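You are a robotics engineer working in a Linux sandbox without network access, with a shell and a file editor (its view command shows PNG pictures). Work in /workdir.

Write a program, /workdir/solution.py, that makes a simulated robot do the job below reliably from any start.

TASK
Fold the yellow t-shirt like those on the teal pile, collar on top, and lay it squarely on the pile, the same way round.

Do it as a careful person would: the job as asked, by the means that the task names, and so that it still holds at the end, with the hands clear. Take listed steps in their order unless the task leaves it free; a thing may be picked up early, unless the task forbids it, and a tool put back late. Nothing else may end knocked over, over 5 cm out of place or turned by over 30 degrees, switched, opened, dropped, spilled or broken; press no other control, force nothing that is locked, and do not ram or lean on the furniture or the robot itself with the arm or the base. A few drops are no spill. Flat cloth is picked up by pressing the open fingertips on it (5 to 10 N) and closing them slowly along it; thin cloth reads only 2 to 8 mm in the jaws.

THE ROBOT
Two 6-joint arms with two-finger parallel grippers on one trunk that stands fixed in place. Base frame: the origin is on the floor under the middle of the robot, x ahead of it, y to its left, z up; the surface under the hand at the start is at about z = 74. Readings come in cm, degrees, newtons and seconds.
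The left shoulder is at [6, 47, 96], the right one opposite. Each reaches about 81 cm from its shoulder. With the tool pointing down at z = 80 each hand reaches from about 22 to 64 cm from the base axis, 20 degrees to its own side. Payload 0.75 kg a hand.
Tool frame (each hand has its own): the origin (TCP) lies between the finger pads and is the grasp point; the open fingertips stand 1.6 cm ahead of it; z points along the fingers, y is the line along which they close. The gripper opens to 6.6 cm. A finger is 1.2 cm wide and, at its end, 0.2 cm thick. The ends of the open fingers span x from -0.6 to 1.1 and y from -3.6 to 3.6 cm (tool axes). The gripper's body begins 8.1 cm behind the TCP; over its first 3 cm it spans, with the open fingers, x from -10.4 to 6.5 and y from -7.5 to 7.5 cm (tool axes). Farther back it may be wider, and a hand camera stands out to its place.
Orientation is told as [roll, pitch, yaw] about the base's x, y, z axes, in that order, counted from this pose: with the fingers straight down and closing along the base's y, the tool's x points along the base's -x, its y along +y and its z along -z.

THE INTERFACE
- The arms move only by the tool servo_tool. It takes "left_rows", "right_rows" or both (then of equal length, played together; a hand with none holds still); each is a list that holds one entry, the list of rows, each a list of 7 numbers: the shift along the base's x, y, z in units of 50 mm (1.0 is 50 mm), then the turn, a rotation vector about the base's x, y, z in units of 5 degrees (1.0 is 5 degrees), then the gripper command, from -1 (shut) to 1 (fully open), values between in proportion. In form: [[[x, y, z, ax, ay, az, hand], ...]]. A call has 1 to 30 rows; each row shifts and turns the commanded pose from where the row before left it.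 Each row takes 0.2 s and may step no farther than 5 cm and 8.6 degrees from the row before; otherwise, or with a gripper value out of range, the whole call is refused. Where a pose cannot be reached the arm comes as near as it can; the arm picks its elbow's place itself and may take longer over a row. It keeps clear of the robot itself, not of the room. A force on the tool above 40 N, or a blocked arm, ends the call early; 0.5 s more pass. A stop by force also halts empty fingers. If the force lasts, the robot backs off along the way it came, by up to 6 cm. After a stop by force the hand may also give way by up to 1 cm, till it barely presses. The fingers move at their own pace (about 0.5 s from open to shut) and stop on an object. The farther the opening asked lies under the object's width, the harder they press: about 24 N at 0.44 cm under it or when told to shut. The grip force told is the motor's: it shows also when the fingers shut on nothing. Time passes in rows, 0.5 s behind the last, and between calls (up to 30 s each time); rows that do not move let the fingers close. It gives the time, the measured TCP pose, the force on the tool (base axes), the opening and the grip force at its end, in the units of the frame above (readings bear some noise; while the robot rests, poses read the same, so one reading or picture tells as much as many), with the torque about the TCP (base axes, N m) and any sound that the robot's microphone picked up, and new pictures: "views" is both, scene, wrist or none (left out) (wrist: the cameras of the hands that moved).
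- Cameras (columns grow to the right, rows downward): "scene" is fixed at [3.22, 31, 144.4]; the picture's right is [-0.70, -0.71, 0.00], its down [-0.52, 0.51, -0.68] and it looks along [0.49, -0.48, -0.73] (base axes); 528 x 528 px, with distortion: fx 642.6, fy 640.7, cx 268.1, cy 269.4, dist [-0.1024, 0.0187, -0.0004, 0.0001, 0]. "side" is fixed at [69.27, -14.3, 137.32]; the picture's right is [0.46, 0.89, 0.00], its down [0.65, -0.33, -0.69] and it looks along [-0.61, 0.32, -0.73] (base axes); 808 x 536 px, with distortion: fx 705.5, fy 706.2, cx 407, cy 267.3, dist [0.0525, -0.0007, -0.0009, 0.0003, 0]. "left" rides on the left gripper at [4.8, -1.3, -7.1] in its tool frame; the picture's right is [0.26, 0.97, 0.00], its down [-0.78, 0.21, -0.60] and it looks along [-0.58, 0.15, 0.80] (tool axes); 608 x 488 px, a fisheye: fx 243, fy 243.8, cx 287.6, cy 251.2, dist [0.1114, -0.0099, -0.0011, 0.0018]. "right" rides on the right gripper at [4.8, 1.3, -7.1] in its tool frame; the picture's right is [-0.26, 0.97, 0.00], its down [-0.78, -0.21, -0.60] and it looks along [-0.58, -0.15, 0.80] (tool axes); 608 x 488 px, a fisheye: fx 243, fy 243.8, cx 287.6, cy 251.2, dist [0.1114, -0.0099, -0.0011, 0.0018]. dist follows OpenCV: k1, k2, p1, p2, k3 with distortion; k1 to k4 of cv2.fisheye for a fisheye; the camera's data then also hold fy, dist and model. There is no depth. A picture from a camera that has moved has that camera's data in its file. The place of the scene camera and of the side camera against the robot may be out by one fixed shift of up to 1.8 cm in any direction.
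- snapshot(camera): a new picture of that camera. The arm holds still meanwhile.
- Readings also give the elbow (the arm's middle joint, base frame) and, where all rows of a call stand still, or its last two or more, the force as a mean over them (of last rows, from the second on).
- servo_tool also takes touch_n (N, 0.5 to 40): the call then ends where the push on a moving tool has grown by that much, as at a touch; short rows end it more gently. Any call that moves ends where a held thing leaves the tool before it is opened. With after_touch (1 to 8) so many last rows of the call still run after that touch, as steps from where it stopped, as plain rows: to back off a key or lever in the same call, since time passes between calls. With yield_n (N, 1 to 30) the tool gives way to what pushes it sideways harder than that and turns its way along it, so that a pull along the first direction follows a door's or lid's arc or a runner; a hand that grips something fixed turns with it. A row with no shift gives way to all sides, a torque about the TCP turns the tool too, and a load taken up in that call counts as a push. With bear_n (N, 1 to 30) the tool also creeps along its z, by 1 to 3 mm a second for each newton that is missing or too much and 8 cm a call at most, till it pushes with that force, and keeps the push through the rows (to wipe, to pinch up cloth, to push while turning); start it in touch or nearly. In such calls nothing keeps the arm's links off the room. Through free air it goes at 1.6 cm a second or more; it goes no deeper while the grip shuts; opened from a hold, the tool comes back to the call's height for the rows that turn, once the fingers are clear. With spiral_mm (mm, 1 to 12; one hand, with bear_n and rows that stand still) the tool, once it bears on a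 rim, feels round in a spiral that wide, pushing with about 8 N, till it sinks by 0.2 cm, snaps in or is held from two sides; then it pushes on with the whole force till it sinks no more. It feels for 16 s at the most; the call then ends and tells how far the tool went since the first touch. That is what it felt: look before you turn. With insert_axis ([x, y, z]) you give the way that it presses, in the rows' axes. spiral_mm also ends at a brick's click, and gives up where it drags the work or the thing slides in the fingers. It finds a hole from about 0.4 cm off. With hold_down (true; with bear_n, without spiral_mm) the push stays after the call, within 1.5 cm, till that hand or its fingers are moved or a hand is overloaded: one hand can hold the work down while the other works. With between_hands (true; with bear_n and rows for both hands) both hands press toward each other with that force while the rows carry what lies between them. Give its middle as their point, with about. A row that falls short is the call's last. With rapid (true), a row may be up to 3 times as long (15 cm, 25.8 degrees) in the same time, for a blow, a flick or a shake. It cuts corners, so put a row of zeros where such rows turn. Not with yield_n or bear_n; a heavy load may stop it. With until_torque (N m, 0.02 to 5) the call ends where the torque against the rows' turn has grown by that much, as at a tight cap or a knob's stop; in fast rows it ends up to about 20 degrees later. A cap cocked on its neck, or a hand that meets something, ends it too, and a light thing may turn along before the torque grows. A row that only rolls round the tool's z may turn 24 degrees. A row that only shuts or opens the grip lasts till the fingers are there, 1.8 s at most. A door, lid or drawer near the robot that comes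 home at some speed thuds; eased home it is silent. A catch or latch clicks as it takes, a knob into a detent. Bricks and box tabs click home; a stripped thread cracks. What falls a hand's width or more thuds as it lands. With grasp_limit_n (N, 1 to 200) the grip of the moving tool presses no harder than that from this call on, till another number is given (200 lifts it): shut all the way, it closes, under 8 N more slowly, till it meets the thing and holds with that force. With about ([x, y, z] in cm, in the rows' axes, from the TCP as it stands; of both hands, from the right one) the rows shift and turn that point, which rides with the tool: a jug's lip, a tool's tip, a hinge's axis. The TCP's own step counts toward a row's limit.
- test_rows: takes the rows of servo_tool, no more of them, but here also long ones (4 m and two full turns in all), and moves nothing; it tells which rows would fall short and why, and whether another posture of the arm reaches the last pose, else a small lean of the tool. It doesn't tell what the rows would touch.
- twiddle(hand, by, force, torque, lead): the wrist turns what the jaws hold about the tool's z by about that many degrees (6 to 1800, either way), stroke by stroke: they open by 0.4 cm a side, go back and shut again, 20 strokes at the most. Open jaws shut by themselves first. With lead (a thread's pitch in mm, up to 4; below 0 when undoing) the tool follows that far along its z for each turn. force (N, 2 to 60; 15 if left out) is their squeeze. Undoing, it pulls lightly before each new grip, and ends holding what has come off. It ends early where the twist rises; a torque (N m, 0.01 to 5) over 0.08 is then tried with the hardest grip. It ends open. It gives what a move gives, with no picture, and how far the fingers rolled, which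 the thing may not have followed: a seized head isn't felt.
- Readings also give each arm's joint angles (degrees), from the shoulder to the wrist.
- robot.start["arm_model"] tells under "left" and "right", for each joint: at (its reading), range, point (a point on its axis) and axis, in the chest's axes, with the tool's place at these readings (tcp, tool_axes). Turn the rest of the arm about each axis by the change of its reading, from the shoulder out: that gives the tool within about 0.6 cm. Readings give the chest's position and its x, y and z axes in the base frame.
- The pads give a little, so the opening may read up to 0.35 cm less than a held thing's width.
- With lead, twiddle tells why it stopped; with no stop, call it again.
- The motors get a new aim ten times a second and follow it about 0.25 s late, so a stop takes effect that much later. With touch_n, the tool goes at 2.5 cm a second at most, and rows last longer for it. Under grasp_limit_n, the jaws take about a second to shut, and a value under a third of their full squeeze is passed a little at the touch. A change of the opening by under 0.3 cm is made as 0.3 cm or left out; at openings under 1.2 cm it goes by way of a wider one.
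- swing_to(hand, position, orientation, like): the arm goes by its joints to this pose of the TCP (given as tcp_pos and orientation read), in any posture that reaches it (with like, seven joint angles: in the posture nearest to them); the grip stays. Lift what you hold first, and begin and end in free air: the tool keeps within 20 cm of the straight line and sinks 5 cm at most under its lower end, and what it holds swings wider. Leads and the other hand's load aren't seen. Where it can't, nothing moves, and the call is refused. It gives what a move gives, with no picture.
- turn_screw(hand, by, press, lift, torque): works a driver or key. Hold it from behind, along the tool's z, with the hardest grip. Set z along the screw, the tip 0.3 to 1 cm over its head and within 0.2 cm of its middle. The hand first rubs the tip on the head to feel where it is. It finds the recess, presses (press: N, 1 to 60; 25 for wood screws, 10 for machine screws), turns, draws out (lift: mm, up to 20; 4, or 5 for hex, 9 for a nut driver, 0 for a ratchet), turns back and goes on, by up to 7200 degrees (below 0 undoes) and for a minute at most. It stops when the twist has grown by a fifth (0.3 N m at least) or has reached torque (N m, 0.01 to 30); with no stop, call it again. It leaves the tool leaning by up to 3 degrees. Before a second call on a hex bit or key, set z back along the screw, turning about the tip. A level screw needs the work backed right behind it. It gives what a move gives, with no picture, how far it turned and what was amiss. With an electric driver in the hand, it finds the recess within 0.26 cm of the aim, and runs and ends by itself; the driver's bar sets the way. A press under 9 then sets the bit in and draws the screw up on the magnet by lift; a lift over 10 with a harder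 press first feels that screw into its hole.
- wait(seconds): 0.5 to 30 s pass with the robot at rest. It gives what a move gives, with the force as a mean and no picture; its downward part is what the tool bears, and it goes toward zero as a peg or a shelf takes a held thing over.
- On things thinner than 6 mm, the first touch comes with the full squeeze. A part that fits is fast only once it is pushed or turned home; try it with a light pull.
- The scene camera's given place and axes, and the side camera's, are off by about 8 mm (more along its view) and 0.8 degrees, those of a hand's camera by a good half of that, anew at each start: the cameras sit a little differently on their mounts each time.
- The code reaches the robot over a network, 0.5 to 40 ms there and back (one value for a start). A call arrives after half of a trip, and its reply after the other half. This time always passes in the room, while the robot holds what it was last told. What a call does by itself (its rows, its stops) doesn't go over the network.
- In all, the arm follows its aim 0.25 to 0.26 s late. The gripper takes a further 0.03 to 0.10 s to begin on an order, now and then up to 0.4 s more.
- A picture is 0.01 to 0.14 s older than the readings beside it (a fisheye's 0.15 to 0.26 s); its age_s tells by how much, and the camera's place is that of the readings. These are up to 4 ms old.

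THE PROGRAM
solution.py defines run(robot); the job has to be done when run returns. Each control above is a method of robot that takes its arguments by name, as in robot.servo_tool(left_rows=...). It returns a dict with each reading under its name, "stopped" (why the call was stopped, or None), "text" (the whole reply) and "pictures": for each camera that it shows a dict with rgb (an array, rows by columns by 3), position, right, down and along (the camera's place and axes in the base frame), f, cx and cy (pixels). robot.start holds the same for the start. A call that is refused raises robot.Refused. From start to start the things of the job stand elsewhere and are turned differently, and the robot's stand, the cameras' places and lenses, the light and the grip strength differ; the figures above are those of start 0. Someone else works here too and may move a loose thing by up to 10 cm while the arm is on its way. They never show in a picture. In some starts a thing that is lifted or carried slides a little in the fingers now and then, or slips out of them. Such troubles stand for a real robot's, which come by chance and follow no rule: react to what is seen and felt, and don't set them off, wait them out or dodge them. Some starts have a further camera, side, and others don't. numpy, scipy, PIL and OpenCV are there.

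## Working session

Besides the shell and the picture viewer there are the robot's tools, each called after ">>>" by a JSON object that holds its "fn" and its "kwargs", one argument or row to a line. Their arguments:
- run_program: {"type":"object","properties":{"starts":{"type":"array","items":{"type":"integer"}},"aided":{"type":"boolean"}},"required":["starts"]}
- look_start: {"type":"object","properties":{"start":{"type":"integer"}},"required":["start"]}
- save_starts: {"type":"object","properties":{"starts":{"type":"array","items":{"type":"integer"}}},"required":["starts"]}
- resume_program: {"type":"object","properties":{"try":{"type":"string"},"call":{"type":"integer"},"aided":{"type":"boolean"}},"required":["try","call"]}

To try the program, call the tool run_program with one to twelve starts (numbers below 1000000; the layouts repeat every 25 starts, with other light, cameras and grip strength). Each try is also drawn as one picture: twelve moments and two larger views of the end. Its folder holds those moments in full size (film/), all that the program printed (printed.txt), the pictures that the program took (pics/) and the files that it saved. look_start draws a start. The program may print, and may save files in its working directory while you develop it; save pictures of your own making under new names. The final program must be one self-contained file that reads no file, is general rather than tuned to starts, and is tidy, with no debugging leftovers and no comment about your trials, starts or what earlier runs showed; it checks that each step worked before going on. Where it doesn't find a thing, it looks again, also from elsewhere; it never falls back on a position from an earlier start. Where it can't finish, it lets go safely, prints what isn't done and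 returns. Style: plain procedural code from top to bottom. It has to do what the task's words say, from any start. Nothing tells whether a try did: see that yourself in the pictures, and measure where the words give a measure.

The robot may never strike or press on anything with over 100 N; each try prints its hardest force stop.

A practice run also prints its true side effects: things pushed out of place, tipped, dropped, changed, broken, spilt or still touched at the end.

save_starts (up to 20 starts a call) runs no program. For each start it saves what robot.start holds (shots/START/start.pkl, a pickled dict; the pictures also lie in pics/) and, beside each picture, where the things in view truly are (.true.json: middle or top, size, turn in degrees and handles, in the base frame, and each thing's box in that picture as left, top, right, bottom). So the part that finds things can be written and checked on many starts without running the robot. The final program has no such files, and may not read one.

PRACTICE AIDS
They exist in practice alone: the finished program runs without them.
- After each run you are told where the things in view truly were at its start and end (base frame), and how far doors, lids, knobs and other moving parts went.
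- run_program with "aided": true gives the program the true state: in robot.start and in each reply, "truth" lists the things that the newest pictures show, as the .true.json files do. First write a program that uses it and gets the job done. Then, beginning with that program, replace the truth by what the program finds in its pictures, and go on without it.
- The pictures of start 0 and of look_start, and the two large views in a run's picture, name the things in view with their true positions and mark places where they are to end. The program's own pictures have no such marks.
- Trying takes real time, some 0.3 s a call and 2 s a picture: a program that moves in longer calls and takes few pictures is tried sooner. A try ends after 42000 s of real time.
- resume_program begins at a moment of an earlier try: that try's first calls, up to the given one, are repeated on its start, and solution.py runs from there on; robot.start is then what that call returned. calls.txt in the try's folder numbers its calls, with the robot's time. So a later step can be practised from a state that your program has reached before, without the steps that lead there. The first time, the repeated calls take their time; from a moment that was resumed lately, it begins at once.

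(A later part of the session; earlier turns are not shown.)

```bash
cd /workdir && cat src/c_fold.py
```

```text
# ---------------------------------------------------------------- folded garments

PILE_TOP = TABLE + 4.2
PILE_EDGE = PILE_TOP - 1.4     # the height at which the top shirt is widest
PACKET_EDGE = 1.0              # and that of the folded yellow shirt above what it lies on


def rectangle(size):
    return np.array([[1, 1], [1, -1], [-1, -1], [-1, 1]]) * np.asarray(size) / 2


def collar_shape(size):
    """The outline of a folded shirt with its collar ahead."""
    half = size * np.array([[-0.5, 0.43], [-0.455, 0.5], [0.41, 0.5], [0.5, 0.25], [0.455, 0.125]])
    return np.r_[half, half[::-1] * [1, -1]]


def fit_box(points, grain, shape, frame, size):
    """The frame and size, near the given ones, at which an outline fits edge points, and how badly it does."""
    def misses(numbers):
        return beyond(shape(numbers[3:]), to_frame(numbers, points)) / grain

    numbers = robust_fit(misses, np.r_[frame, size], np.array([4, 4, 8, 2, 2]))
    return {'frame': numbers[:3], 'size': numbers[3:], 'miss': np.log1p(misses(numbers) ** 2).mean()}


def look_over(rig, spot):
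    """Views of a spot from three sides, by the right hand."""
    views = []
    for heading in (0, -75, -140):
        x, y = spot - 3 * direction(heading)
        views += look_from(rig, {'right': np.array([max(x, 30), y, 98, heading, -5, 0, FULL_OPENING])})
    return views


def locate_pile(rig, spot):
    """The frame, towards the collar, and the size of the teal pile near a spot."""
    rest(rig)
    for _ in range(3):
        views = look_over(rig, spot)
        patch = patch_of(rig, views, 'teal', PILE_EDGE)
        if patch is None:
            spot = spot + [0, -12]
            continue
        middle, size, angle = cv2.minAreaRect(patch.astype(np.float32))
        if np.linalg.norm(middle - spot) < 6:
            angle = (angle + 90 * (size[0] < size[1]) + 90) % 180 - 90
            points, grain = edge_points(rig, views, 'teal', PILE_EDGE)
            fits = [fit_box(points, grain, collar_shape, [*middle, angle + flip], sorted(size)[::-1]) for flip in (0, 180)]
            return min(fits, key=lambda fit: fit['miss'])
        spot = np.array(middle)
    raise RuntimeError('the teal pile was not found')


# ---------------------------------------------------------------- handling cloth

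HAND_ON = {1: 'left', -1: 'right'}
REST = mirrored(36, 23, 95, 0, 0)
CLEAR = 87.0                   # fingertips this high pass over everything on the table
NEAREST = 22.0                 # fingertips on the table keep this far ahead, or the hand meets the robot's stand
TUNE = dict(hem_depth=2.2, hem_fold=1.6, hem_push=1.0, hem_end=0, hem_follow=1.4, hem_land=1.4,
            cuff_depth=2.6, cuff_fold=2.1, cuff_push=2.5, cuff_share=0.6, cuff_down=0.5,
            heading=45, inset=2.3, down=3.2, opening=4.3, end=120, push=3.0, over=0.6, low=2.5,
            spread=0.5, peel=0, skew=0.5, hitch=2.5, hitch_inset=2.0, hitch_opening=3.8, hitch_turn=0, hitch_push=2.0)


def lift_hands(rig):
    low = {hand: [changed(rig[hand]['place'], z=CLEAR)] for hand in HANDS if rig[hand]['place'][2] < CLEAR - 2}
    if low:
        move(rig, low)


def rest(rig):
    """Take each hand back to its own side, from where both can go anywhere without crossing."""
    lift_hands(rig)
    move(rig, {hand: [place] for hand, place in REST.items()})


def look_over_shirt(rig):
    rest(rig)
    return [view for spot in ((30, 15, 97, 0, -3), (50, 12, 97, -10, 8)) for view in look_from(rig, mirrored(*spot))]


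def relocate(rig, shirt):
    """Look at the shirt and bring its frame and fold lines up to date."""
    views = look_over_shirt(rig)
    shirt['frame'], shirt['folds'], miss = locate_shirt(rig, views, shirt['half'], shirt['frame'], shirt['folds'])
    return views, miss


def press_down(rig, places, force):
    """Set the fingertips on the cloth and bear on it, allowing for the way that they creep outward then."""
    creep = {hand: 0.06 * force * direction(bearing(place[:2] - rig[hand]['points'][1, :2]))
             for hand, place in places.items()}
    for rises, pace in (((6, 2), 4), ((0.2,), 1)):
        move(rig, {hand: [place + np.r_[-creep[hand], rise, 0, 0, 0, 0] for rise in rises]
                   for hand, place in places.items()}, pace)
    rows = {hand: np.array([[0] * 6 + [grip_command(place[6])]] * 5) for hand, place in places.items()}
    play(rig, rows, bear_n=force, insert_axis=[0, 0, -1])


def holding(rig, hand):
    return rig['now'][hand + '_opening'] > 0.06


def pinch(rig, places, points):
    """Press the open fingers on the cloth, shut them while each hand slides to its point, and lift."""
    press_down(rig, places, 7)
    rows = {hand: np.array([[*(points[hand] - place[:2]) / 30, 0, 0, 0, 0, grip_command(opening)]
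                            for opening in np.linspace(place[6], 0, 7)[1:]] + [[0] * 6 + [-1]])
            for hand, place in places.items()}
    play(rig, rows, bear_n=7, insert_axis=[0, 0, -1])
    for hand, place in places.items():
        rig[hand]['place'] = np.r_[fingertips(rig, hand), place[3:6], 0]
    move(rig, {hand: [changed(rig[hand]['place'], x=max(points[hand][0], NEAREST + 0.5), z=place[2] + 3.3)]
               for hand, place in places.items()}, pace=1.8)


def make_grip(point, edges, heading, lean, opening, outer, height=CLOTH, follow=(0, 0)):
    """How to pinch: at a point, which lies inside edges given as (bearing outward, distance).

    The finger on the outer side (1 for left of the heading, -1 for right, 0 for both) does the closing.
    """
    return {'point': point, 'edges': edges, 'heading': heading, 'lean': lean, 'opening': opening, 'outer': outer,
            'height': height, 'follow': np.array(follow)}


def grip_place(rig, hand, grip, deeper):
    opening = grip['opening'] + deeper
    middle = grip['point'] + grip['outer'] * opening / 2 * direction(grip['heading'] + 90)
    return lean_to_reach(rig, hand, [*middle, grip['height'], grip['heading'], grip['lean'], 0, opening])


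def take_hold(rig, grips, what):
    """Look closely at each grip's edges and pinch there; a hand that comes up empty tries farther in."""
    empty = dict(grips)
    for deeper in (0, 0.4, 0.8, 0.4, 1.2):
        views = look_from(rig, {hand: changed(grip_place(rig, hand, grip, deeper), z=CLEAR + 2, opening=FULL_OPENING)
                                for hand, grip in empty.items()})
        for grip in empty.values():
            for angle, distance in grip['edges']:
                edge = edge_near(rig, views, grip['point'] + distance * direction(angle), direction(angle), grip['height'] + 0.1)
                grip['point'] = edge - (distance + deeper) * direction(angle)
            grip['deeper'] = deeper
        pinch(rig, {hand: grip_place(rig, hand, grip, deeper) for hand, grip in empty.items()},
              {hand: grip['point'] + grip['follow'] for hand, grip in empty.items()})
        empty = {hand: grip for hand, grip in grips.items() if not holding(rig, hand)}
        if not empty:
            return
    raise RuntimeError(what + ' could not be picked up')


def carry(rig, paths, pace):
    """Move with the cloth in hand."""
    if not move(rig, paths, pace) or not all(holding(rig, hand) for hand in paths):
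        raise RuntimeError('the cloth slipped out of the fingers')


def let_go(rig, pushes):
    """Open the fingers while each hand pushes on, which unrolls what it held, and lift it away."""
    paths = {}
    for hand, push in pushes.items():
        place, push = rig[hand]['place'], np.r_[push, np.zeros(5)]
        paths[hand] = [changed(place + share * push, opening=opening) for share, opening in ((0.3, 1.3), (0.7, 2.6))]
        paths[hand] += [changed(place + push, opening=2.6), changed(place + push, opening=2.6, z=CLEAR)]
    move(rig, paths, pace=3)


def slide_shirt(rig, shirt, goal):
    """Draw the shirt over the table to a new frame, with two shut hands pressed on its leading side."""
    frame = shirt['frame']
    side = 1 if to_table(goal, [24, 0])[1] > to_table(frame, [24, 0])[1] else -1
    folded = side in shirt['folds']
    spots = {HAND_ON[-side]: ([9, side * (5.5 if folded else 10)], side * 85),
             HAND_ON[side]: ([39, side * 5.5] if folded else [36, side * 15], -side * 25)}
    starts = {}
    for hand, (spot, heading) in spots.items():
        ends = [lean_to_reach(rig, hand, [*to_table(f, spot), CLOTH, heading, 0, 0, 0]) for f in (frame, goal)]
        starts[hand] = changed(ends[0], lean=max(end[4] for end in ends))
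    rest(rig)
    move(rig, {hand: [changed(start, z=CLEAR)] for hand, start in starts.items()})
    press_down(rig, starts, 4)
    ways = {hand: to_table(goal, spots[hand][0]) - fingertips(rig, hand)[:2] for hand in starts}
    count = min(int(max(map(np.linalg.norm, ways.values())) / 1.2) + 2, 30)
    rows = {hand: np.array([[*(way + 0.4 * way / np.linalg.norm(way)) / count / 5, 0, 0, 0, 0, -1]] * count)
            for hand, way in ways.items()}
    play(rig, rows, bear_n=4, insert_axis=[0, 0, -1])
    for hand in starts:
        rig[hand]['place'][:3] = fingertips(rig, hand)
    shirt['frame'] = np.array(goal, float)


# ---------------------------------------------------------------- the side folds

HEM_REACH = 3.8                # the hem's middle lies this far from the side being folded, for the far arm to reach
CHEST = 31.0                   # along the shirt, where the sleeves come to lie
HAND_ROOM = 3.5                # the left cuff is drawn in by this much, as furniture may stand right beside it


def working_frame(shirt, side, pile):
    """Where the shirt should lie for both hands to reach a side, clear of the pile and of things on the left."""
    frame, half = shirt['frame'], shirt['half']
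    angle = frame[2] - np.clip(frame[2], -4, 4)
    goal = np.array([20.5 + max(0, side * half[HEM, 1] * direction(angle)[1]), -side * HEM_REACH, angle])
    if 1 not in shirt['folds']:
        goal[1] -= max(0, to_table(goal, half[CUFF_HIGH])[1] - shirt['leftmost'] + HAND_ROOM * (side > 0))
    outline = folded_outline(half, shirt['folds'])
    while beyond(rectangle(pile['size']), to_frame(pile['frame'], to_table(goal, outline))).min() < 2:
        goal[1] += 0.25
    return goal


def bring_in_reach(rig, shirt, side, pile):
    """Slide the shirt, if need be, until a side can be folded."""
    for _ in range(3):
        relocate(rig, shirt)
        frame, goal = shirt['frame'], working_frame(shirt, side, pile)
        room = side < 0 or to_table(frame, shirt['half'][CUFF_HIGH])[1] < shirt['leftmost'] - HAND_ROOM + 1
        near = np.abs(np.diff([to_table(f, [[0, 0], [CHEST, 0]]) for f in (frame, goal)], axis=0)).max() < 1.5
        if room and (near or side * frame[1] < -0.5 and -side * to_table(frame, [CHEST, 0])[1] < 7.5):
            return
        slide_shirt(rig, shirt, goal)
    raise RuntimeError('the shirt could not be drawn within reach')


def side_grips(shirt, side):
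    """The grips at the cuff, for the hand on that side, and at the hem's corner, for the other."""
    frame, half, mirror = shirt['frame'], shirt['half'], np.array([1, side])
    heading, depth = frame[2] + side * bearing(half[CUFF_HIGH] - half[CUFF_LOW]), TUNE['cuff_depth']
    point = to_table(frame, [1 - TUNE['cuff_share'], TUNE['cuff_share']] @ half[[CUFF_LOW, CUFF_HIGH]] * mirror) - depth * direction(heading + side * 90)
    cuff = make_grip(point, [(heading + side * 90, depth)], heading, 20 * (side > 0), depth + 1, side)
    depth = TUNE['hem_depth']
    point = to_table(frame, [1, side * (half[HEM, 1] - depth)])
    point += max(0, NEAREST - point[0]) * direction(frame[2])
    heading = -side * np.interp(side * point[1], [11, 14.5], [45, 60])
    opening = (depth + 0.7) / np.cos(np.radians(heading - frame[2]))
    hem = make_grip(point, [(frame[2] + side * 90, depth)], heading, -25, opening, side, follow=TUNE['hem_follow'] * direction(frame[2]))
    return {HAND_ON[side]: cuff, HAND_ON[-side]: hem}


def fold_side(rig, shirt, side, pile):
    """Turn one side of the shirt, with its sleeve, over onto the back."""
    same, other = HAND_ON[side], HAND_ON[-side]
    bring_in_reach(rig, shirt, side, pile)
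    frame, grips, edge = shirt['frame'], side_grips(shirt, side), pile['size'][1] / 2
    lines = {same: edge + TUNE['cuff_fold'], other: edge + TUNE['hem_fold']}
    radii = {hand: side * to_frame(frame, grip['point'])[1] - lines[hand] for hand, grip in grips.items()}
    rest(rig)
    take_hold(rig, grips, 'the side of the shirt')
    inward = direction(frame[2] - side * 90)
    starts = {hand: rig[hand]['place'][3:5] for hand in grips}
    ends = {same: np.array([2 * frame[2] - starts[same][0], 15]), other: np.array([-side * TUNE['hem_end'], -20])}
    heights = {same: 1.6 + 0.7 * len(shirt['folds']), other: 1.5}
    swings = {same: 0.8, other: 1.0}
    slack = {same: -TUNE['cuff_down'], other: TUNE['hem_land']}

    def on_arc(hand, angle):
        radius, share = radii[hand] - 0.9 * grips[hand]['deeper'], np.clip((angle - 30) / 120, 0, 1)
        x, y = grips[hand]['point'] + radius * (1 - direction(angle)[0]) * inward + slack[hand] * direction(frame[2])
        height = CLOTH + heights[hand] + swings[hand] * radius * direction(angle)[1]
        return np.array([max(x, NEAREST), y, height, *(starts[hand] * (1 - share) + share * ends[hand]), 0, 0])

    carry(rig, {hand: [on_arc(hand, angle) for angle in range(50, 151, 20)] for hand in grips}, 2.5)
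    carry(rig, {hand: [on_arc(hand, angle) for angle in (165, 180)] for hand in grips}, 1.5)
    let_go(rig, {same: TUNE['cuff_push'] * inward, other: TUNE['hem_push'] * inward})
    shirt['folds'][side] = np.full(3, edge + 0.3)


def fold_sides(rig, shirt, pile):
    """Fold both sides in, first the one that is in reach, which leaves a strip."""
    first = -1 if shirt['frame'][1] > 0.5 else 1
    for side in (first, -first):
        fold_side(rig, shirt, side, pile)


# ---------------------------------------------------------------- the fold in half

def shoulder_grips(shirt):
    """The grips that take each shoulder together with the side folded onto it."""
    frame, half, grips = shirt['frame'], shirt['half'], {}
    for hand, side in SIDE.items():
        across = shirt['folds'][side][2] - TUNE['inset']
        along = np.interp(across, half[[COLLAR, SHOULDER], 1], half[[COLLAR, SHOULDER], 0]) - TUNE['down']
        edges = [(frame[2], TUNE['down']), (frame[2] + side * 90, TUNE['inset']), (frame[2], TUNE['down'])]
        grips[hand] = make_grip(to_table(frame, [along, side * across]), edges, frame[2] - side * TUNE['heading'], 35,
                                TUNE['opening'], side, CLOTH + 0.2)
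    return grips


def locate_hem(rig, views, shirt):
    """The frame of the strip's lower end while its upper end is held up."""
    points, grain = edge_points(rig, views, 'yellow', CLOTH + 0.3)
    local = to_frame(shirt['frame'], points)
    inner = np.abs(local[:, 1]) < 6
    if inner.sum() < 10:
        raise RuntimeError('the hem could not be seen')
    start = np.percentile(local[inner, 0], 10)
    near = (np.abs(local[:, 0] - start - 4) < 7) & (np.abs(local[:, 1]) < 15)
    outline = folded_outline(shirt['half'], shirt['folds'])
    guess = np.r_[to_table(shirt['frame'], [start, 0]), shirt['frame'][2]]
    return robust_fit(lambda frame: beyond(outline, to_frame(frame, points[near])) / grain[near], guess, np.array([3, 1, 2]))


def fold_in_half(rig, shirt):
    """Take the strip by its shoulders, draw the hem clear of the stand and lay the shoulders on it."""
    relocate(rig, shirt)
    grips = shoulder_grips(shirt)
    take_hold(rig, grips, 'the shoulders')
    held = {hand: to_frame(shirt['frame'], grips[hand]['point']) + [0, side * TUNE['spread']] for hand, side in SIDE.items()}
    half = shirt['half']
    shoulders = {hand: np.interp(abs(held[hand][1]), half[[COLLAR, SHOULDER], 1], half[[COLLAR, SHOULDER], 0]) for hand in HANDS}

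    def path(hand, frame, along, stations):
        return [np.array([*to_table(frame, [along + ahead, held[hand][1]]), CLOTH + height,
                          frame[2] - SIDE[hand] * heading, 35, 0, 0]) for ahead, height, heading in stations]

    rise = ((0, 7, TUNE['heading']), (-0.5, 18.8, 60), (-12, 18.8, 90))
    fall = ((9.5, 12.5, (90 + 2 * TUNE['end']) / 3), (3.5, 6, TUNE['end']), (0, TUNE['low'], TUNE['end']))
    if TUNE['peel']:
        rise = ((-2, 5, TUNE['heading']), (-8, TUNE['peel'], 65), (-20, TUNE['peel'], 90))
        fall = ((9.5, TUNE['peel'] - 1, TUNE['end']), (3.5, 5, TUNE['end']), (0, TUNE['low'], TUNE['end']))
    carry(rig, {hand: path(hand, shirt['frame'], held[hand][0], rise) for hand in HANDS}, 2.5)
    frame = locate_hem(rig, [take_view(rig, hand) for hand in HANDS], shirt)
    landing = {hand: 46 - shoulders[hand] + TUNE['down'] + grips[hand]['deeper'] - TUNE['over'] for hand in HANDS}
    carry(rig, {hand: path(hand, frame, landing[hand], fall[:1]) for hand in HANDS}, 2.5)
    carry(rig, {hand: path(hand, frame, landing[hand], fall[1:]) for hand in HANDS}, 1.5)
    let_go(rig, {hand: TUNE['push'] * direction(frame[2] + 180 - side * TUNE['skew'] * (TUNE['end'] - 90)) for hand, side in SIDE.items()})
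    shirt['frame'] = frame
```

```bash
cd /workdir && cat src/d_pile.py dev/hooks.py dev/e14.py dev/build.sh dev/rep.sh
```

```text
# ---------------------------------------------------------------- onto the pile

WHEELBASE = 17.0               # a packet drawn by a corner turns about a point this far behind the hand
FARTHEST = 73.0                # of the fingertips from the shoulder, with the hand leaning out


def locate_packet(rig, views, level, frame, size):
    """The box of the folded yellow shirt, which lies on a level near a frame."""
    return fit_box(*edge_points(rig, views, 'yellow', level + PACKET_EDGE), rectangle, frame, size)


def drag_course(rig, hitch, heading, goal, goal_heading, pile):
    """The turning point and heading, step by step, of a packet drawn by its corner from the hitch to the goal.

    It turns on the spot, goes straight to a place beside the pile, turns, goes straight on to it and turns again.
    """
    start, end = hitch - WHEELBASE * direction(heading), goal - WHEELBASE * direction(goal_heading)
    shoulder, outline = rig['right']['points'][1, :2], rectangle(pile['size'] + 1)

    def course(entry, run):
        corner = end - run * direction(entry)
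        first = bearing(corner - start)
        knots = np.array([[*start, heading], [*start, first], [*corner, first], [*corner, entry], [*end, entry],
                          [*end, goal_heading]])
        counts = np.ceil(np.linalg.norm(np.diff(knots, axis=0) * [1, 1, 0.3], axis=1) / 2).astype(int)
        return [np.linspace(a, b, count + 1)[1:] for a, b, count in zip(knots, knots[1:], np.maximum(counts, 1))]

    def cost(legs):
        steps = np.concatenate(legs[:3])
        reach = np.linalg.norm(steps[:, :2] + WHEELBASE * direction(steps[:, 2]).T - shoulder, axis=1).max()
        wings = steps[:, :2] + WHEELBASE * direction(steps[:, 2] - 58).T
        room = beyond(outline, to_frame(pile['frame'], wings)).min()
        turning = np.abs(np.diff(np.r_[heading, steps[:, 2]])).sum()
        return (legs[3][0, 2] + 0.5 * turning + 5 * max(0, steps[:, 2].max() - heading)
                + 30 * max(0, reach - FARTHEST) + 20 * max(0, 2.5 - room))

    return min((course(goal_heading + entry, run) for entry in range(0, 91, 5) for run in range(18, 36)), key=cost)


def hitch_place(step, end, pile, twist):
    """Where the hand is at a step of the course: low over the table, but high enough to clear the pile's edge."""
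    gap = beyond(rectangle(pile['size']), to_frame(pile['frame'], step[None, :2] + WHEELBASE * direction(step[2])))[0]
    height = min(np.interp(gap, [3, 12], [PILE_TOP + 6, TABLE + 3.5]),
                 PILE_TOP + np.interp(np.linalg.norm(step[:2] - end), [0, 10, 18, 27], [2.4, 4.8, 5.8, 3.8]))
    x, y = step[:2] + (WHEELBASE - 0.35 * max(0, height - PILE_TOP - 2.4)) * direction(step[2])
    return np.array([x, y, height, step[2] + twist, 0, 0, 0])


def watch_pile(rig, pile):
    """A view of the pile from the left hand, which keeps out of the right arm's way."""
    way = pile['frame'][:2] - rig['left']['points'][1, :2]
    x, y = pile['frame'][:2] - max(28, np.linalg.norm(way) - 65) * direction(bearing(way))
    return look_from(rig, {'left': np.array([x, y, 110, bearing(way), 45, 0, FULL_OPENING])})


def lay_on_pile(rig, shirt, pile):
    """Draw the packet by a corner of its fold over the table and up onto the pile."""
    guess = np.r_[to_table(shirt['frame'], [pile['size'][0] / 2, 0]), shirt['frame'][2] + 180]
    packet = locate_packet(rig, look_over_shirt(rig), TABLE, guess, pile['size'])
    pile.update(locate_pile(rig, pile['frame'][:2]))
    frame = packet['frame']
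    corner = [TUNE['hitch'], TUNE['hitch_inset']] - np.minimum(packet['size'], [30, 20]) / 2
    edges = [(frame[2] + 180, TUNE['hitch']), (frame[2] - 90, TUNE['hitch_inset']), (frame[2] + 180, TUNE['hitch'])]
    grip = make_grip(to_table(frame, corner), edges, frame[2] - 90 + TUNE['hitch_turn'], 10, TUNE['hitch_opening'], -1, CLOTH + 0.6)
    rest(rig)
    move(rig, {'left': [changed(REST['left'], x=30, y=30, z=100)]})
    take_hold(rig, {'right': grip}, 'the folded shirt')
    corner = to_frame(frame, grip['point'])
    legs = drag_course(rig, grip['point'], frame[2] + bearing(corner), to_table(pile['frame'], corner),
                       pile['frame'][2] + bearing(corner), pile)
    end = legs[-1][-1]
    twist = grip['heading'] - frame[2] - bearing(corner)
    rig['right']['place'][3] = (rig['right']['place'][3] + 180) % 360 - 180
    for leg in legs:
        carry(rig, {'right': [hitch_place(step, end[:2], pile, twist) for step in leg]}, 2.2)
    locate_packet(rig, watch_pile(rig, pile), PILE_TOP, pile['frame'], packet['size'])
    move(rig, {'left': [REST['left']]})
    place = changed(rig['right']['place'], z=PILE_TOP + 1.2)
    move(rig, {'right': [place]}, 1.5)
    let_go(rig, {'right': TUNE['hitch_push'] * direction(pile['frame'][2] + 180)})
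    lift_hands(rig)
    locate_packet(rig, look_over(rig, pile['frame'][:2]), PILE_TOP, pile['frame'], packet['size'])


# ======== DEV HOOKS ========
import os, time, pickle, glob, sys
np.set_printoptions(precision=2, suppress=True, linewidth=200)
T0 = time.time(); CALLS = [0]
def variant(): return int(os.getcwd().split('start')[-1].split('_')[0])
def log(*a):
    with open('log.txt', 'a') as f: print(*a, file=f)
class Spy:
    def __init__(s, robot): s.r = robot; s.start = robot.start; s.Refused = robot.Refused; s.truth = robot.start.get('truth')
    def __getattr__(s, n):
        f = getattr(s.r, n)
        def g(**k):
            CALLS[0] += 1; r = f(**k)
            if r.get('pictures') and r.get('truth'): s.truth = r['truth']
            return r
        return g
_play = play; _move = move
def report(rig, hands, o=''):
    r = rig['now']
    for h in hands:
        pl = rig[h]['place']
        log(f"#{CALLS[0]} t={r['time']:.1f} real={time.time()-T0:.0f} {h[0]} {np.round(pl,1)} d={np.round(fingertips(rig,h)-pl[:3],1)} F={r[h+'_ft_force']} o={r[h+'_opening']} g={r[h+'_grip_force']} {o}")
def play(rig, rows, **o):
    n = _play(rig, rows, **o); r = rig['now']
    if o: report(rig, rows, 'bear')
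    odd = [l for l in r['text'].split('\n') if not l.startswith(('time', 'left_', 'right_', 'chest', 'truth')) and 'allow a turn' not in l]
    if odd or r['stopped']: log('   TEXT', CALLS[0], n, r['stopped'], ' / '.join(odd)[:260])
    return n
def move(rig, paths, pace=4.0):
    ok = _move(rig, paths, pace); report(rig, paths); return ok
def save(rig, name, **extra):
    pickle.dump(dict(rig={k: v for k, v in rig.items() if k != 'robot'}, call=CALLS[0], **extra), open(name + '.pkl', 'wb')); log('SAVED', name, 'call', CALLS[0])
def restore(robot, folder, name):
    d = pickle.load(open(f'/workdir/runs/{folder}/{name}.pkl', 'rb')); rig = d['rig']; rig['robot'] = Spy(robot); CALLS[0] = d['call']; return rig, d
def watch(rig, tag=''):
    r = rig['robot'].snapshot(camera='scene')
    for t in r.get('truth') or []:
        if 'yellow' in t['name']: log('  truth', tag, CALLS[0], {k: v for k, v in t.items() if k not in ('box', 'name', 'corners')})
    log('  teal', [(t['centre'][:2], (t['yaw'] + 180) % 180 - 90) for t in r.get('truth') or [] if 'teal' in t['name']])
def top_view(rig, views, name, z=CLOTH, xr=(12, 75), yr=(-62, 42), s=10, polys=()):
    xs = xr[1] - (np.arange(int((xr[1]-xr[0])*s))+.5)/s; ys = yr[1] - (np.arange(int((yr[1]-yr[0])*s))+.5)/s
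    G = np.stack(np.meshgrid(xs, ys, [z], indexing='ij'), -1)[:, :, 0]; acc = np.zeros(G.shape); W = np.zeros(G.shape[:2]) + 1e-30
    for v in views:
        px = pixels_of(rig, v, G); o = camera_pose(rig, v)[0]; d = np.linalg.norm(G - o, axis=2)
        ok = cv2.erode(cv2.morphologyEx((v['yellow'] | v['wood'] | v['teal']).astype(np.uint8), cv2.MORPH_CLOSE, np.ones((7, 7), np.uint8)), np.ones((5, 5), np.uint8))
        w = (cv2.remap(ok, px, None, cv2.INTER_NEAREST) + 1e-9) * ((o[2]-z) / d / d * 20) ** 12
        acc += w[..., None] * cv2.remap(np.ascontiguousarray(v['picture']['rgb']), px, None, cv2.INTER_CUBIC); W += w
    im = np.ascontiguousarray((acc / W[..., None]).clip(0, 255).astype(np.uint8)[..., ::-1])
    for x in range(int(np.ceil(xr[0]/10))*10, int(xr[1])+1, 10):
        for y in range(int(np.ceil(yr[0]/10))*10, int(yr[1])+1, 10): cv2.drawMarker(im, (int((yr[1]-y)*s), int((xr[1]-x)*s)), (255, 0, 0), 0, 7)
        cv2.putText(im, str(x), (2, int((xr[1]-x)*s)), 0, .45, (255, 0, 0), 1)
    for y in range(int(np.ceil(yr[0]/10))*10, int(yr[1])+1, 10): cv2.putText(im, str(y), (int((yr[1]-y)*s), 12), 0, .45, (255, 0, 0), 1)
    for P in polys: cv2.polylines(im, [np.round(np.c_[(yr[1]-P[:, 1])*s, (xr[1]-P[:, 0])*s]).astype(np.int32)], True, (0, 0, 255), 1)
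    cv2.imwrite(name + '.png', im); return im
import json
def runno(): return int(os.getcwd().split('/')[-1].split('_')[0])
def true_pile():
    for cam in ('scene', 'right', 'side'):
        try: t = json.load(open(f'/workdir/shots/{variant() % 25}/pics/000_{cam}.true.json'))['things']
        except FileNotFoundError: continue
        for a in t:
            if 'teal' in a['name'] and a['centre'][2] > 76: return np.array([*a['centre'][:2], (a['yaw'] + 180) % 180 - 90])
COUNT = {}
def nth(name):
    COUNT[name] = COUNT.get(name, 0) + 1; return f'{name}{COUNT[name]}'
_relocate = relocate; _pinch = pinch; _locate_hem = locate_hem; _locate_packet = locate_packet; _locate_pile = locate_pile; _drag_course = drag_course; _slide = slide_shirt; _carry = carry
def relocate(rig, shirt):
    views, miss = _relocate(rig, shirt); name = nth('top%d_' % len(shirt['folds']))
    top_view(rig, views, name, xr=(14, 70), yr=(-20, 18) if len(shirt['folds']) == 2 else (-34, 34), s=12, z=CLOTH + .2 * len(shirt['folds']), polys=[to_table(shirt['frame'], folded_outline(shirt['half'], shirt['folds']))])
    log('FIT', name, shirt['frame'], shirt['folds'], round(miss, 1)); save(rig, name, shirt=shirt, views=views); return views, miss
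def pinch(rig, places, points):
    _pinch(rig, places, points); log('HELD', {h: (rig['now'][h + '_opening'], np.round(points[h], 1).tolist()) for h in places})
def peek(rig, tag, hands=()):
    for cam in ('side', 'scene', *hands):
        try: im = rig['robot'].snapshot(camera=cam)['pictures'][cam]['rgb']
        except rig['robot'].Refused: continue
        cv2.imwrite(f'peek_{tag}_{cam}.jpg', np.ascontiguousarray(im[..., ::-1]))
def carry(rig, paths, pace):
    late = len(SHIRT['folds']) == 2
    if late and (len(paths) == 2 and 'half' not in COUNT or len(paths) == 1 and 'drag' not in COUNT): peek(rig, 'half0' if len(paths) == 2 else 'drag0', paths)
    _carry(rig, paths, pace)
    if late: peek(rig, nth('half' if len(paths) == 2 else 'drag'), paths if len(paths) == 2 else ())
def slide_shirt(rig, shirt, goal):
    log('SLIDE', shirt['frame'], goal); _slide(rig, shirt, goal)
def locate_hem(rig, views, shirt):
    f = _locate_hem(rig, views, shirt); log('HEM', f, 'from', shirt['frame'])
    top_view(rig, views, nth('hem'), xr=(14, 50), yr=(-22, 18), s=12, polys=[to_table(f, folded_outline(shirt['half'], shirt['folds']))]); return f
PILE = {}
def locate_pile(rig, spot):
    p = _locate_pile(rig, spot); PILE.update(p); log('PILE', p, 'true', true_pile()); return p
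def locate_packet(rig, views, level, frame, size):
    p = _locate_packet(rig, views, level, frame, size); name = nth('packet' if level == TABLE else 'seen' if len(views) == 1 else 'end'); c = np.round(frame[:2])
    log('PACKET', name, p, *(['rel', to_frame(PILE['frame'], p['frame'][:2]), round(p['frame'][2] - PILE['frame'][2], 1)] if level > TABLE else []))
    top_view(rig, views, name, xr=(c[0] - 18, c[0] + 18), yr=(c[1] - 18, c[1] + 18), s=12, z=level + PACKET_EDGE, polys=[to_table(p['frame'], rectangle(p['size']))] + [to_table(PILE['frame'], rectangle([22.9, 18.9]))] * (level > TABLE))
    save(rig, name, views=views, packet=p, pile=dict(PILE), shirt=SHIRT); watch(rig, name); return p
def drag_course(*a):
    legs = _drag_course(*a); log('COURSE', *[l[-1] for l in legs]); return legs
SHIRT = {}
def begin(robot):
    rig = {'robot': Spy(robot), 'now': robot.start, **{h: make_arm(robot.start, h) for h in HANDS}}
    views = []
    for spot in SURVEY:
        views += look_from(rig, mirrored(*spot))
    frame = rough_shirt_frame(patch_of(rig, views, 'yellow', CLOTH))
    frame, half, miss = calibrate(rig, views, frame)
    log('calib', frame, half[6] / HALF_SHIRT[6], miss)
    shirt = SHIRT; shirt.update({'frame': frame, 'half': half, 'folds': {}, 'leftmost': to_table(frame, half[CUFF_HIGH])[1]})
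    pile = locate_pile(rig, patch_of(rig, views, 'teal', PILE_EDGE).mean(axis=0))
    save(rig, 'calib', shirt=shirt, views=views, pile=pile)
    return rig, shirt, pile
def side(*a): return dict(zip(('hem_follow', 'hem_land', 'cuff_share', 'cuff_down', 'cuff_fold'), a))
def sh(*a): return dict(zip(('heading', 'inset', 'down', 'opening', 'end', 'push'), a))
V = {4: dict(**side(1.4, 1.4, .5, 0, 1.9), **sh(45, 2.3, 3.2, 4.3, 120, 3.0)),
     20: dict(**side(2.2, 2.2, .5, 0, 1.9), **sh(30, 2.4, 3.3, 3.8, 110, 3.0), hitch_turn=20),
     21: dict(**side(1.4, 1.4, .62, 1.0, 2.3), **sh(75, 1.3, 2.8, 3.9, 125, 3.0), hitch=3.0, hitch_opening=4.3),
     18: dict(**side(2.2, 1.4, .62, 0, 2.3), **sh(45, 1.9, 2.7, 3.7, 120, 2.5), hitch_push=1),
     3: dict(**side(0, 1.4, .62, 1.5, 2.3), **sh(30, 2.4, 3.0, 3.8, 70, 3.0), hitch=2.0, hitch_opening=3.5),
     1: dict(**side(1.4, 2.2, .7, 0.5, 2.5), **sh(45, 2.3, 3.2, 4.3, 120, 3.0), peel=9, hitch_turn=35),
     15: dict(**side(2.2, 2.2, .6, 1.0, 2.1), **sh(62, 1.6, 2.8, 4.0, 125, 3.0), peel=9),
     19: dict(**side(1.4, 1.4, .6, 0.5, 2.1), **sh(45, 2.3, 3.2, 4.3, 90, 3.5), hitch_push=3)}
def run(robot):
    TUNE.update(V.get(variant(), {}))
    rig, shirt, pile = begin(robot)
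    try:
        fold_sides(rig, shirt, pile)
        fold_in_half(rig, shirt)
        lay_on_pile(rig, shirt, pile)
    except RuntimeError as e: log('TROUBLE', e); lift_hands(rig); return
    rest(rig)
#!/bin/sh
# build.sh overlay.py : dev build;  build.sh : final build
cd /workdir; cat src/[a-z]_*.py > solution.py
[ -n "$1" ] && cat dev/hooks.py "$1" >> solution.py
python3 -c "import ast;ast.parse(open('/workdir/solution.py').read())" && wc -l solution.py
#!/bin/bash
# rep.sh run starts... : short log + montages /tmp/strips.png /tmp/packets.png
cd /workdir; r=$1; shift
for s in "$@"; do echo "== $s $(grep -E '^HELD' runs/${r}_start$s/log.txt | sed -E "s/, \[[^]]*\]\)//g; s/HELD |'|\(|eft|ight|: //g" | tr '\n' ' ')"; grep -E "TROUBLE|PACKET|stopped in|out of reach|leant" runs/${r}_start$s/log.txt | sed -E "s/array|np.float64|'|[{}()]//g; s/(miss: [0-9]\.[0-9]{2})[0-9]*/\1/; s/ +/ /g" | cut -c1-150 | uniq | head -9; done
python3 - "$r" "$@" <<'PY'
import sys, cv2, numpy as np, glob
r=sys.argv[1]; S=sys.argv[2:]; n=len(S); w=min(1600//n,330)
def row(name,h):
    out=[]
    for s in S:
        f=sorted(glob.glob(f'runs/{r}_start{s}/{name}'))
        im=cv2.imread(f[0 if 'top2' in name else -1]) if f else None
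        im=np.zeros((h,w,3),np.uint8) if im is None else cv2.resize(im[24:630,24:432] if 'top2' in name else im[18:-18,18:-18],(w,h),interpolation=cv2.INTER_AREA)
        cv2.putText(im,s,(3,h-6),0,.6,(0,0,255),2); out.append(im)
    return np.hstack(out)
cv2.imwrite('/tmp/rep.png',np.vstack([row('top2_*.png',int(w*606/408)),row('packet*.png',w),row('end*.png',w)]))
PY
```

```bash
cd /workdir
cat dev/mont.py; ls runs/024_start1 runs/024_start1/film | head -100; dev/rep.sh 024 4 20 21 18 1 19
```

```text
import cv2,numpy as np,sys
def mont(ims,cols,w=None):
    if w: ims=[cv2.resize(i,(w,int(i.shape[0]*w/i.shape[1])),interpolation=cv2.INTER_AREA) for i in ims]
    h=max(i.shape[0] for i in ims); w=max(i.shape[1] for i in ims)
    rows=(len(ims)+cols-1)//cols
    out=np.zeros((rows*h,cols*w,3),np.uint8)
    for k,i in enumerate(ims):
        r,c=divmod(k,cols); out[r*h:r*h+i.shape[0],c*w:c*w+i.shape[1]]=i
    return out
if __name__=='__main__':
    out,cols,w=sys.argv[1],int(sys.argv[2]),int(sys.argv[3])
    ims=[]
    for f in sys.argv[4:]:
        i=cv2.imread(f)
        if i is None: continue
        cv2.putText(i,f[-26:],(4,16),0,0.55,(0,0,255),2); ims.append(i)
    cv2.imwrite(out,mont(ims,cols,w))
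runs/024_start1:
calib.pkl
calls.txt
end1.pkl
end1.png
film
film.png
hem1.png
log.txt
packet1.pkl
packet1.png
peek_drag0_right.jpg
peek_drag0_scene.jpg
peek_drag0_side.jpg
peek_drag1_scene.jpg
peek_drag1_side.jpg
peek_drag2_scene.jpg
peek_drag2_side.jpg
peek_drag3_scene.jpg
peek_drag3_side.jpg
peek_drag4_scene.jpg
peek_drag4_side.jpg
peek_drag5_scene.jpg
peek_drag5_side.jpg
peek_half0_left.jpg
peek_half0_right.jpg
peek_half0_scene.jpg
peek_half0_side.jpg
peek_half1_left.jpg
peek_half1_right.jpg
peek_half1_scene.jpg
peek_half1_side.jpg
peek_half2_left.jpg
peek_half2_right.jpg
peek_half2_scene.jpg
peek_half2_side.jpg
peek_half3_left.jpg
peek_half3_right.jpg
peek_half3_scene.jpg
peek_half3_side.jpg
pics
printed.txt
seen1.pkl
seen1.png
solution.py
top0_1.pkl
top0_1.png
top0_2.pkl
top0_2.png
top1_1.pkl
top1_1.png
top1_2.pkl
top1_2.png
top2_1.pkl
top2_1.png

runs/024_start1/film:
00_0s.png
01_26s.png
02_45s.png
03_69s.png
04_91s.png
05_117s.png
06_133s.png
07_147s.png
08_179s.png
09_200s.png
10_210s.png
11_230s.png
== 4 {r0.31, l0.23} {l0.31, r0.2} {l0.16, r0.31} {r0.31} 
PACKET packet1 frame: [ 38.66, -4.1 , 172.84], size: [21.8 , 22.66], miss: 2.10
PACKET seen1 frame: [ 35.93, -30.32, -2.91], size: [15.54, 24.01], miss: 2.19 rel [-0.09 0.78] 5.4
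PACKET end1 frame: [ 35.18, -31.06, -15.72], size: [17.84, 20.75], miss: 2.38 rel [-0.73 -0.06] -7.4
== 20 {r0.41, l0.22} {l0.3, r0.18} {l0.22, r0.3} {r0.0} {r0.18} 
PACKET packet1 frame: [ 40.23, -5.4 , 173.27], size: [21.85, 21.71], miss: 2.43
PACKET seen1 frame: [ 53.75, -43.9 , 27.79], size: [21.85, 15.08], miss: 2.32 rel [ 1.17 -5.08] 5.5
PACKET end1 frame: [ 50.78, -39.46, 33.13], size: [22.15, 19.82], miss: 1.67 rel [0.1 0.16] 10.8
== 21 {r0.3, l0.28} {l0.32, r0.18} {l0.0, r0.23} {l0.0} {l0.37} {r0.39} 
PACKET packet1 frame: [ 39.9 , -2.94, 173.69], size: [22.08, 22.37], miss: 1.83
PACKET seen1 frame: [ 34.53, -39.95, 23.37], size: [22.19, 24.71], miss: 1.74 rel [-1.09 2.57] 12.1
PACKET end1 frame: [ 35.21, -40.49, 24.35], size: [22.41, 20.52], miss: 1.62 rel [-0.52 1.91] 13.1
== 18 {r0.33, l0.24} {l0.29, r0.15} {l0.0, r0.18} {l0.31} {r0.66} 
PACKET packet1 frame: [ 39.64, -4.47, 178.9 ], size: [21.77, 25.26], miss: 1.27
PACKET seen1 frame: [ 45.88, -33.78, -12.42], size: [18.01, 21.2 ], miss: 2.46 rel [-0.37 -1.83] 4.6
PACKET end1 frame: [ 46.36, -34.22, -13.35], size: [20.64, 20.73], miss: 1.63 rel [ 0.22 -2.11] 3.7
== 1 {r0.22, l0.26} {l0.3, r0.18} {l0.33, r0.3} {r0.0} {r0.0} {r0.37} 
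PACKET packet1 frame: [ 29.43, -1.5 , 183.51], size: [22.7 , 21.25], miss: 1.51
PACKET seen1 frame: [ 50.82, -29.25, 20.62], size: [20.4 , 22.26], miss: 1.92 rel [1.49 1.78] 17.0
PACKET end1 frame: [ 50.54, -30.44, 11.09], size: [21.75, 20.29], miss: 1.66 rel [1.13 0.61] 7.4
== 19 {r0.46, l0.32} {l0.32, r0.18} {l0.28, r0.21} {r0.37} 
PACKET packet1 frame: [ 39.85, -3.52, 182.42], size: [20.85, 21.36], miss: 1.13
PACKET seen1 frame: [ 35.26, -28.36, 21.51], size: [15.18, 23.56], miss: 2.23 rel [0.63 3.34] -13.4
PACKET end1 frame: [ 35.06, -30.31, 17.41], size: [14.93, 25.03], miss: 2.58 rel [-0.65 1.86] -17.5
```

View /tmp/rep.png

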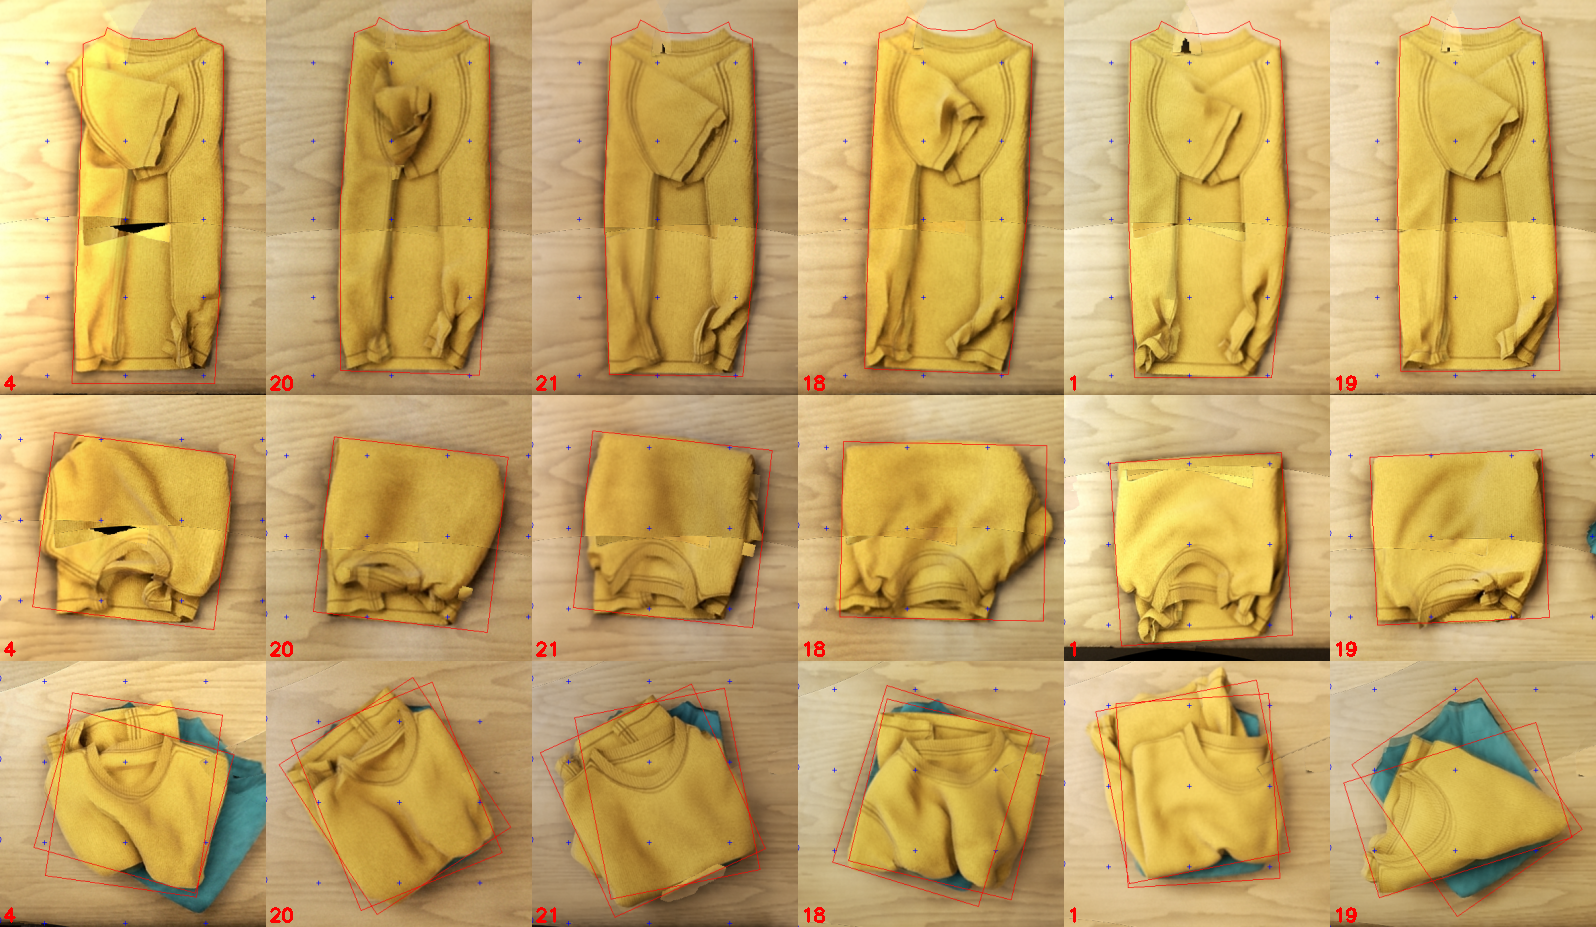

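View /workdir/start0/pics/000_side.png

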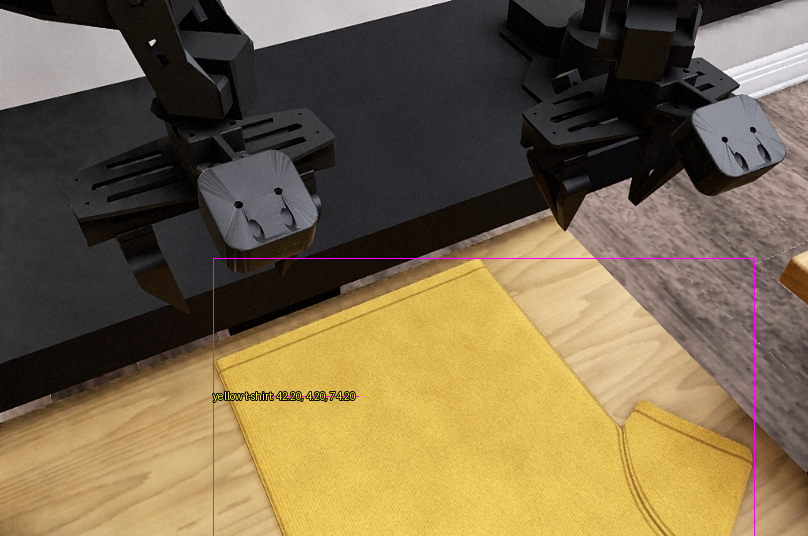

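```bash
cd /workdir/runs && python3 ../dev/mont.py /tmp/a.png 4 400 024_start21/peek_half{0,1,2,3}_side.jpg 024_start18/peek_half{0,1,2,3}_scene.jpg 024_start1/peek_half{0,1,2,3}_scene.jpg && python3 ../dev/mont.py /tmp/b.png 4 400 024_start1/peek_half{0,1,2,3}_left.jpg 024_start1/peek_half{0,1,2,3}_right.jpg 024_start19/peek_half{0,1,2,3}_right.jpg
```

```text
(no output)
```

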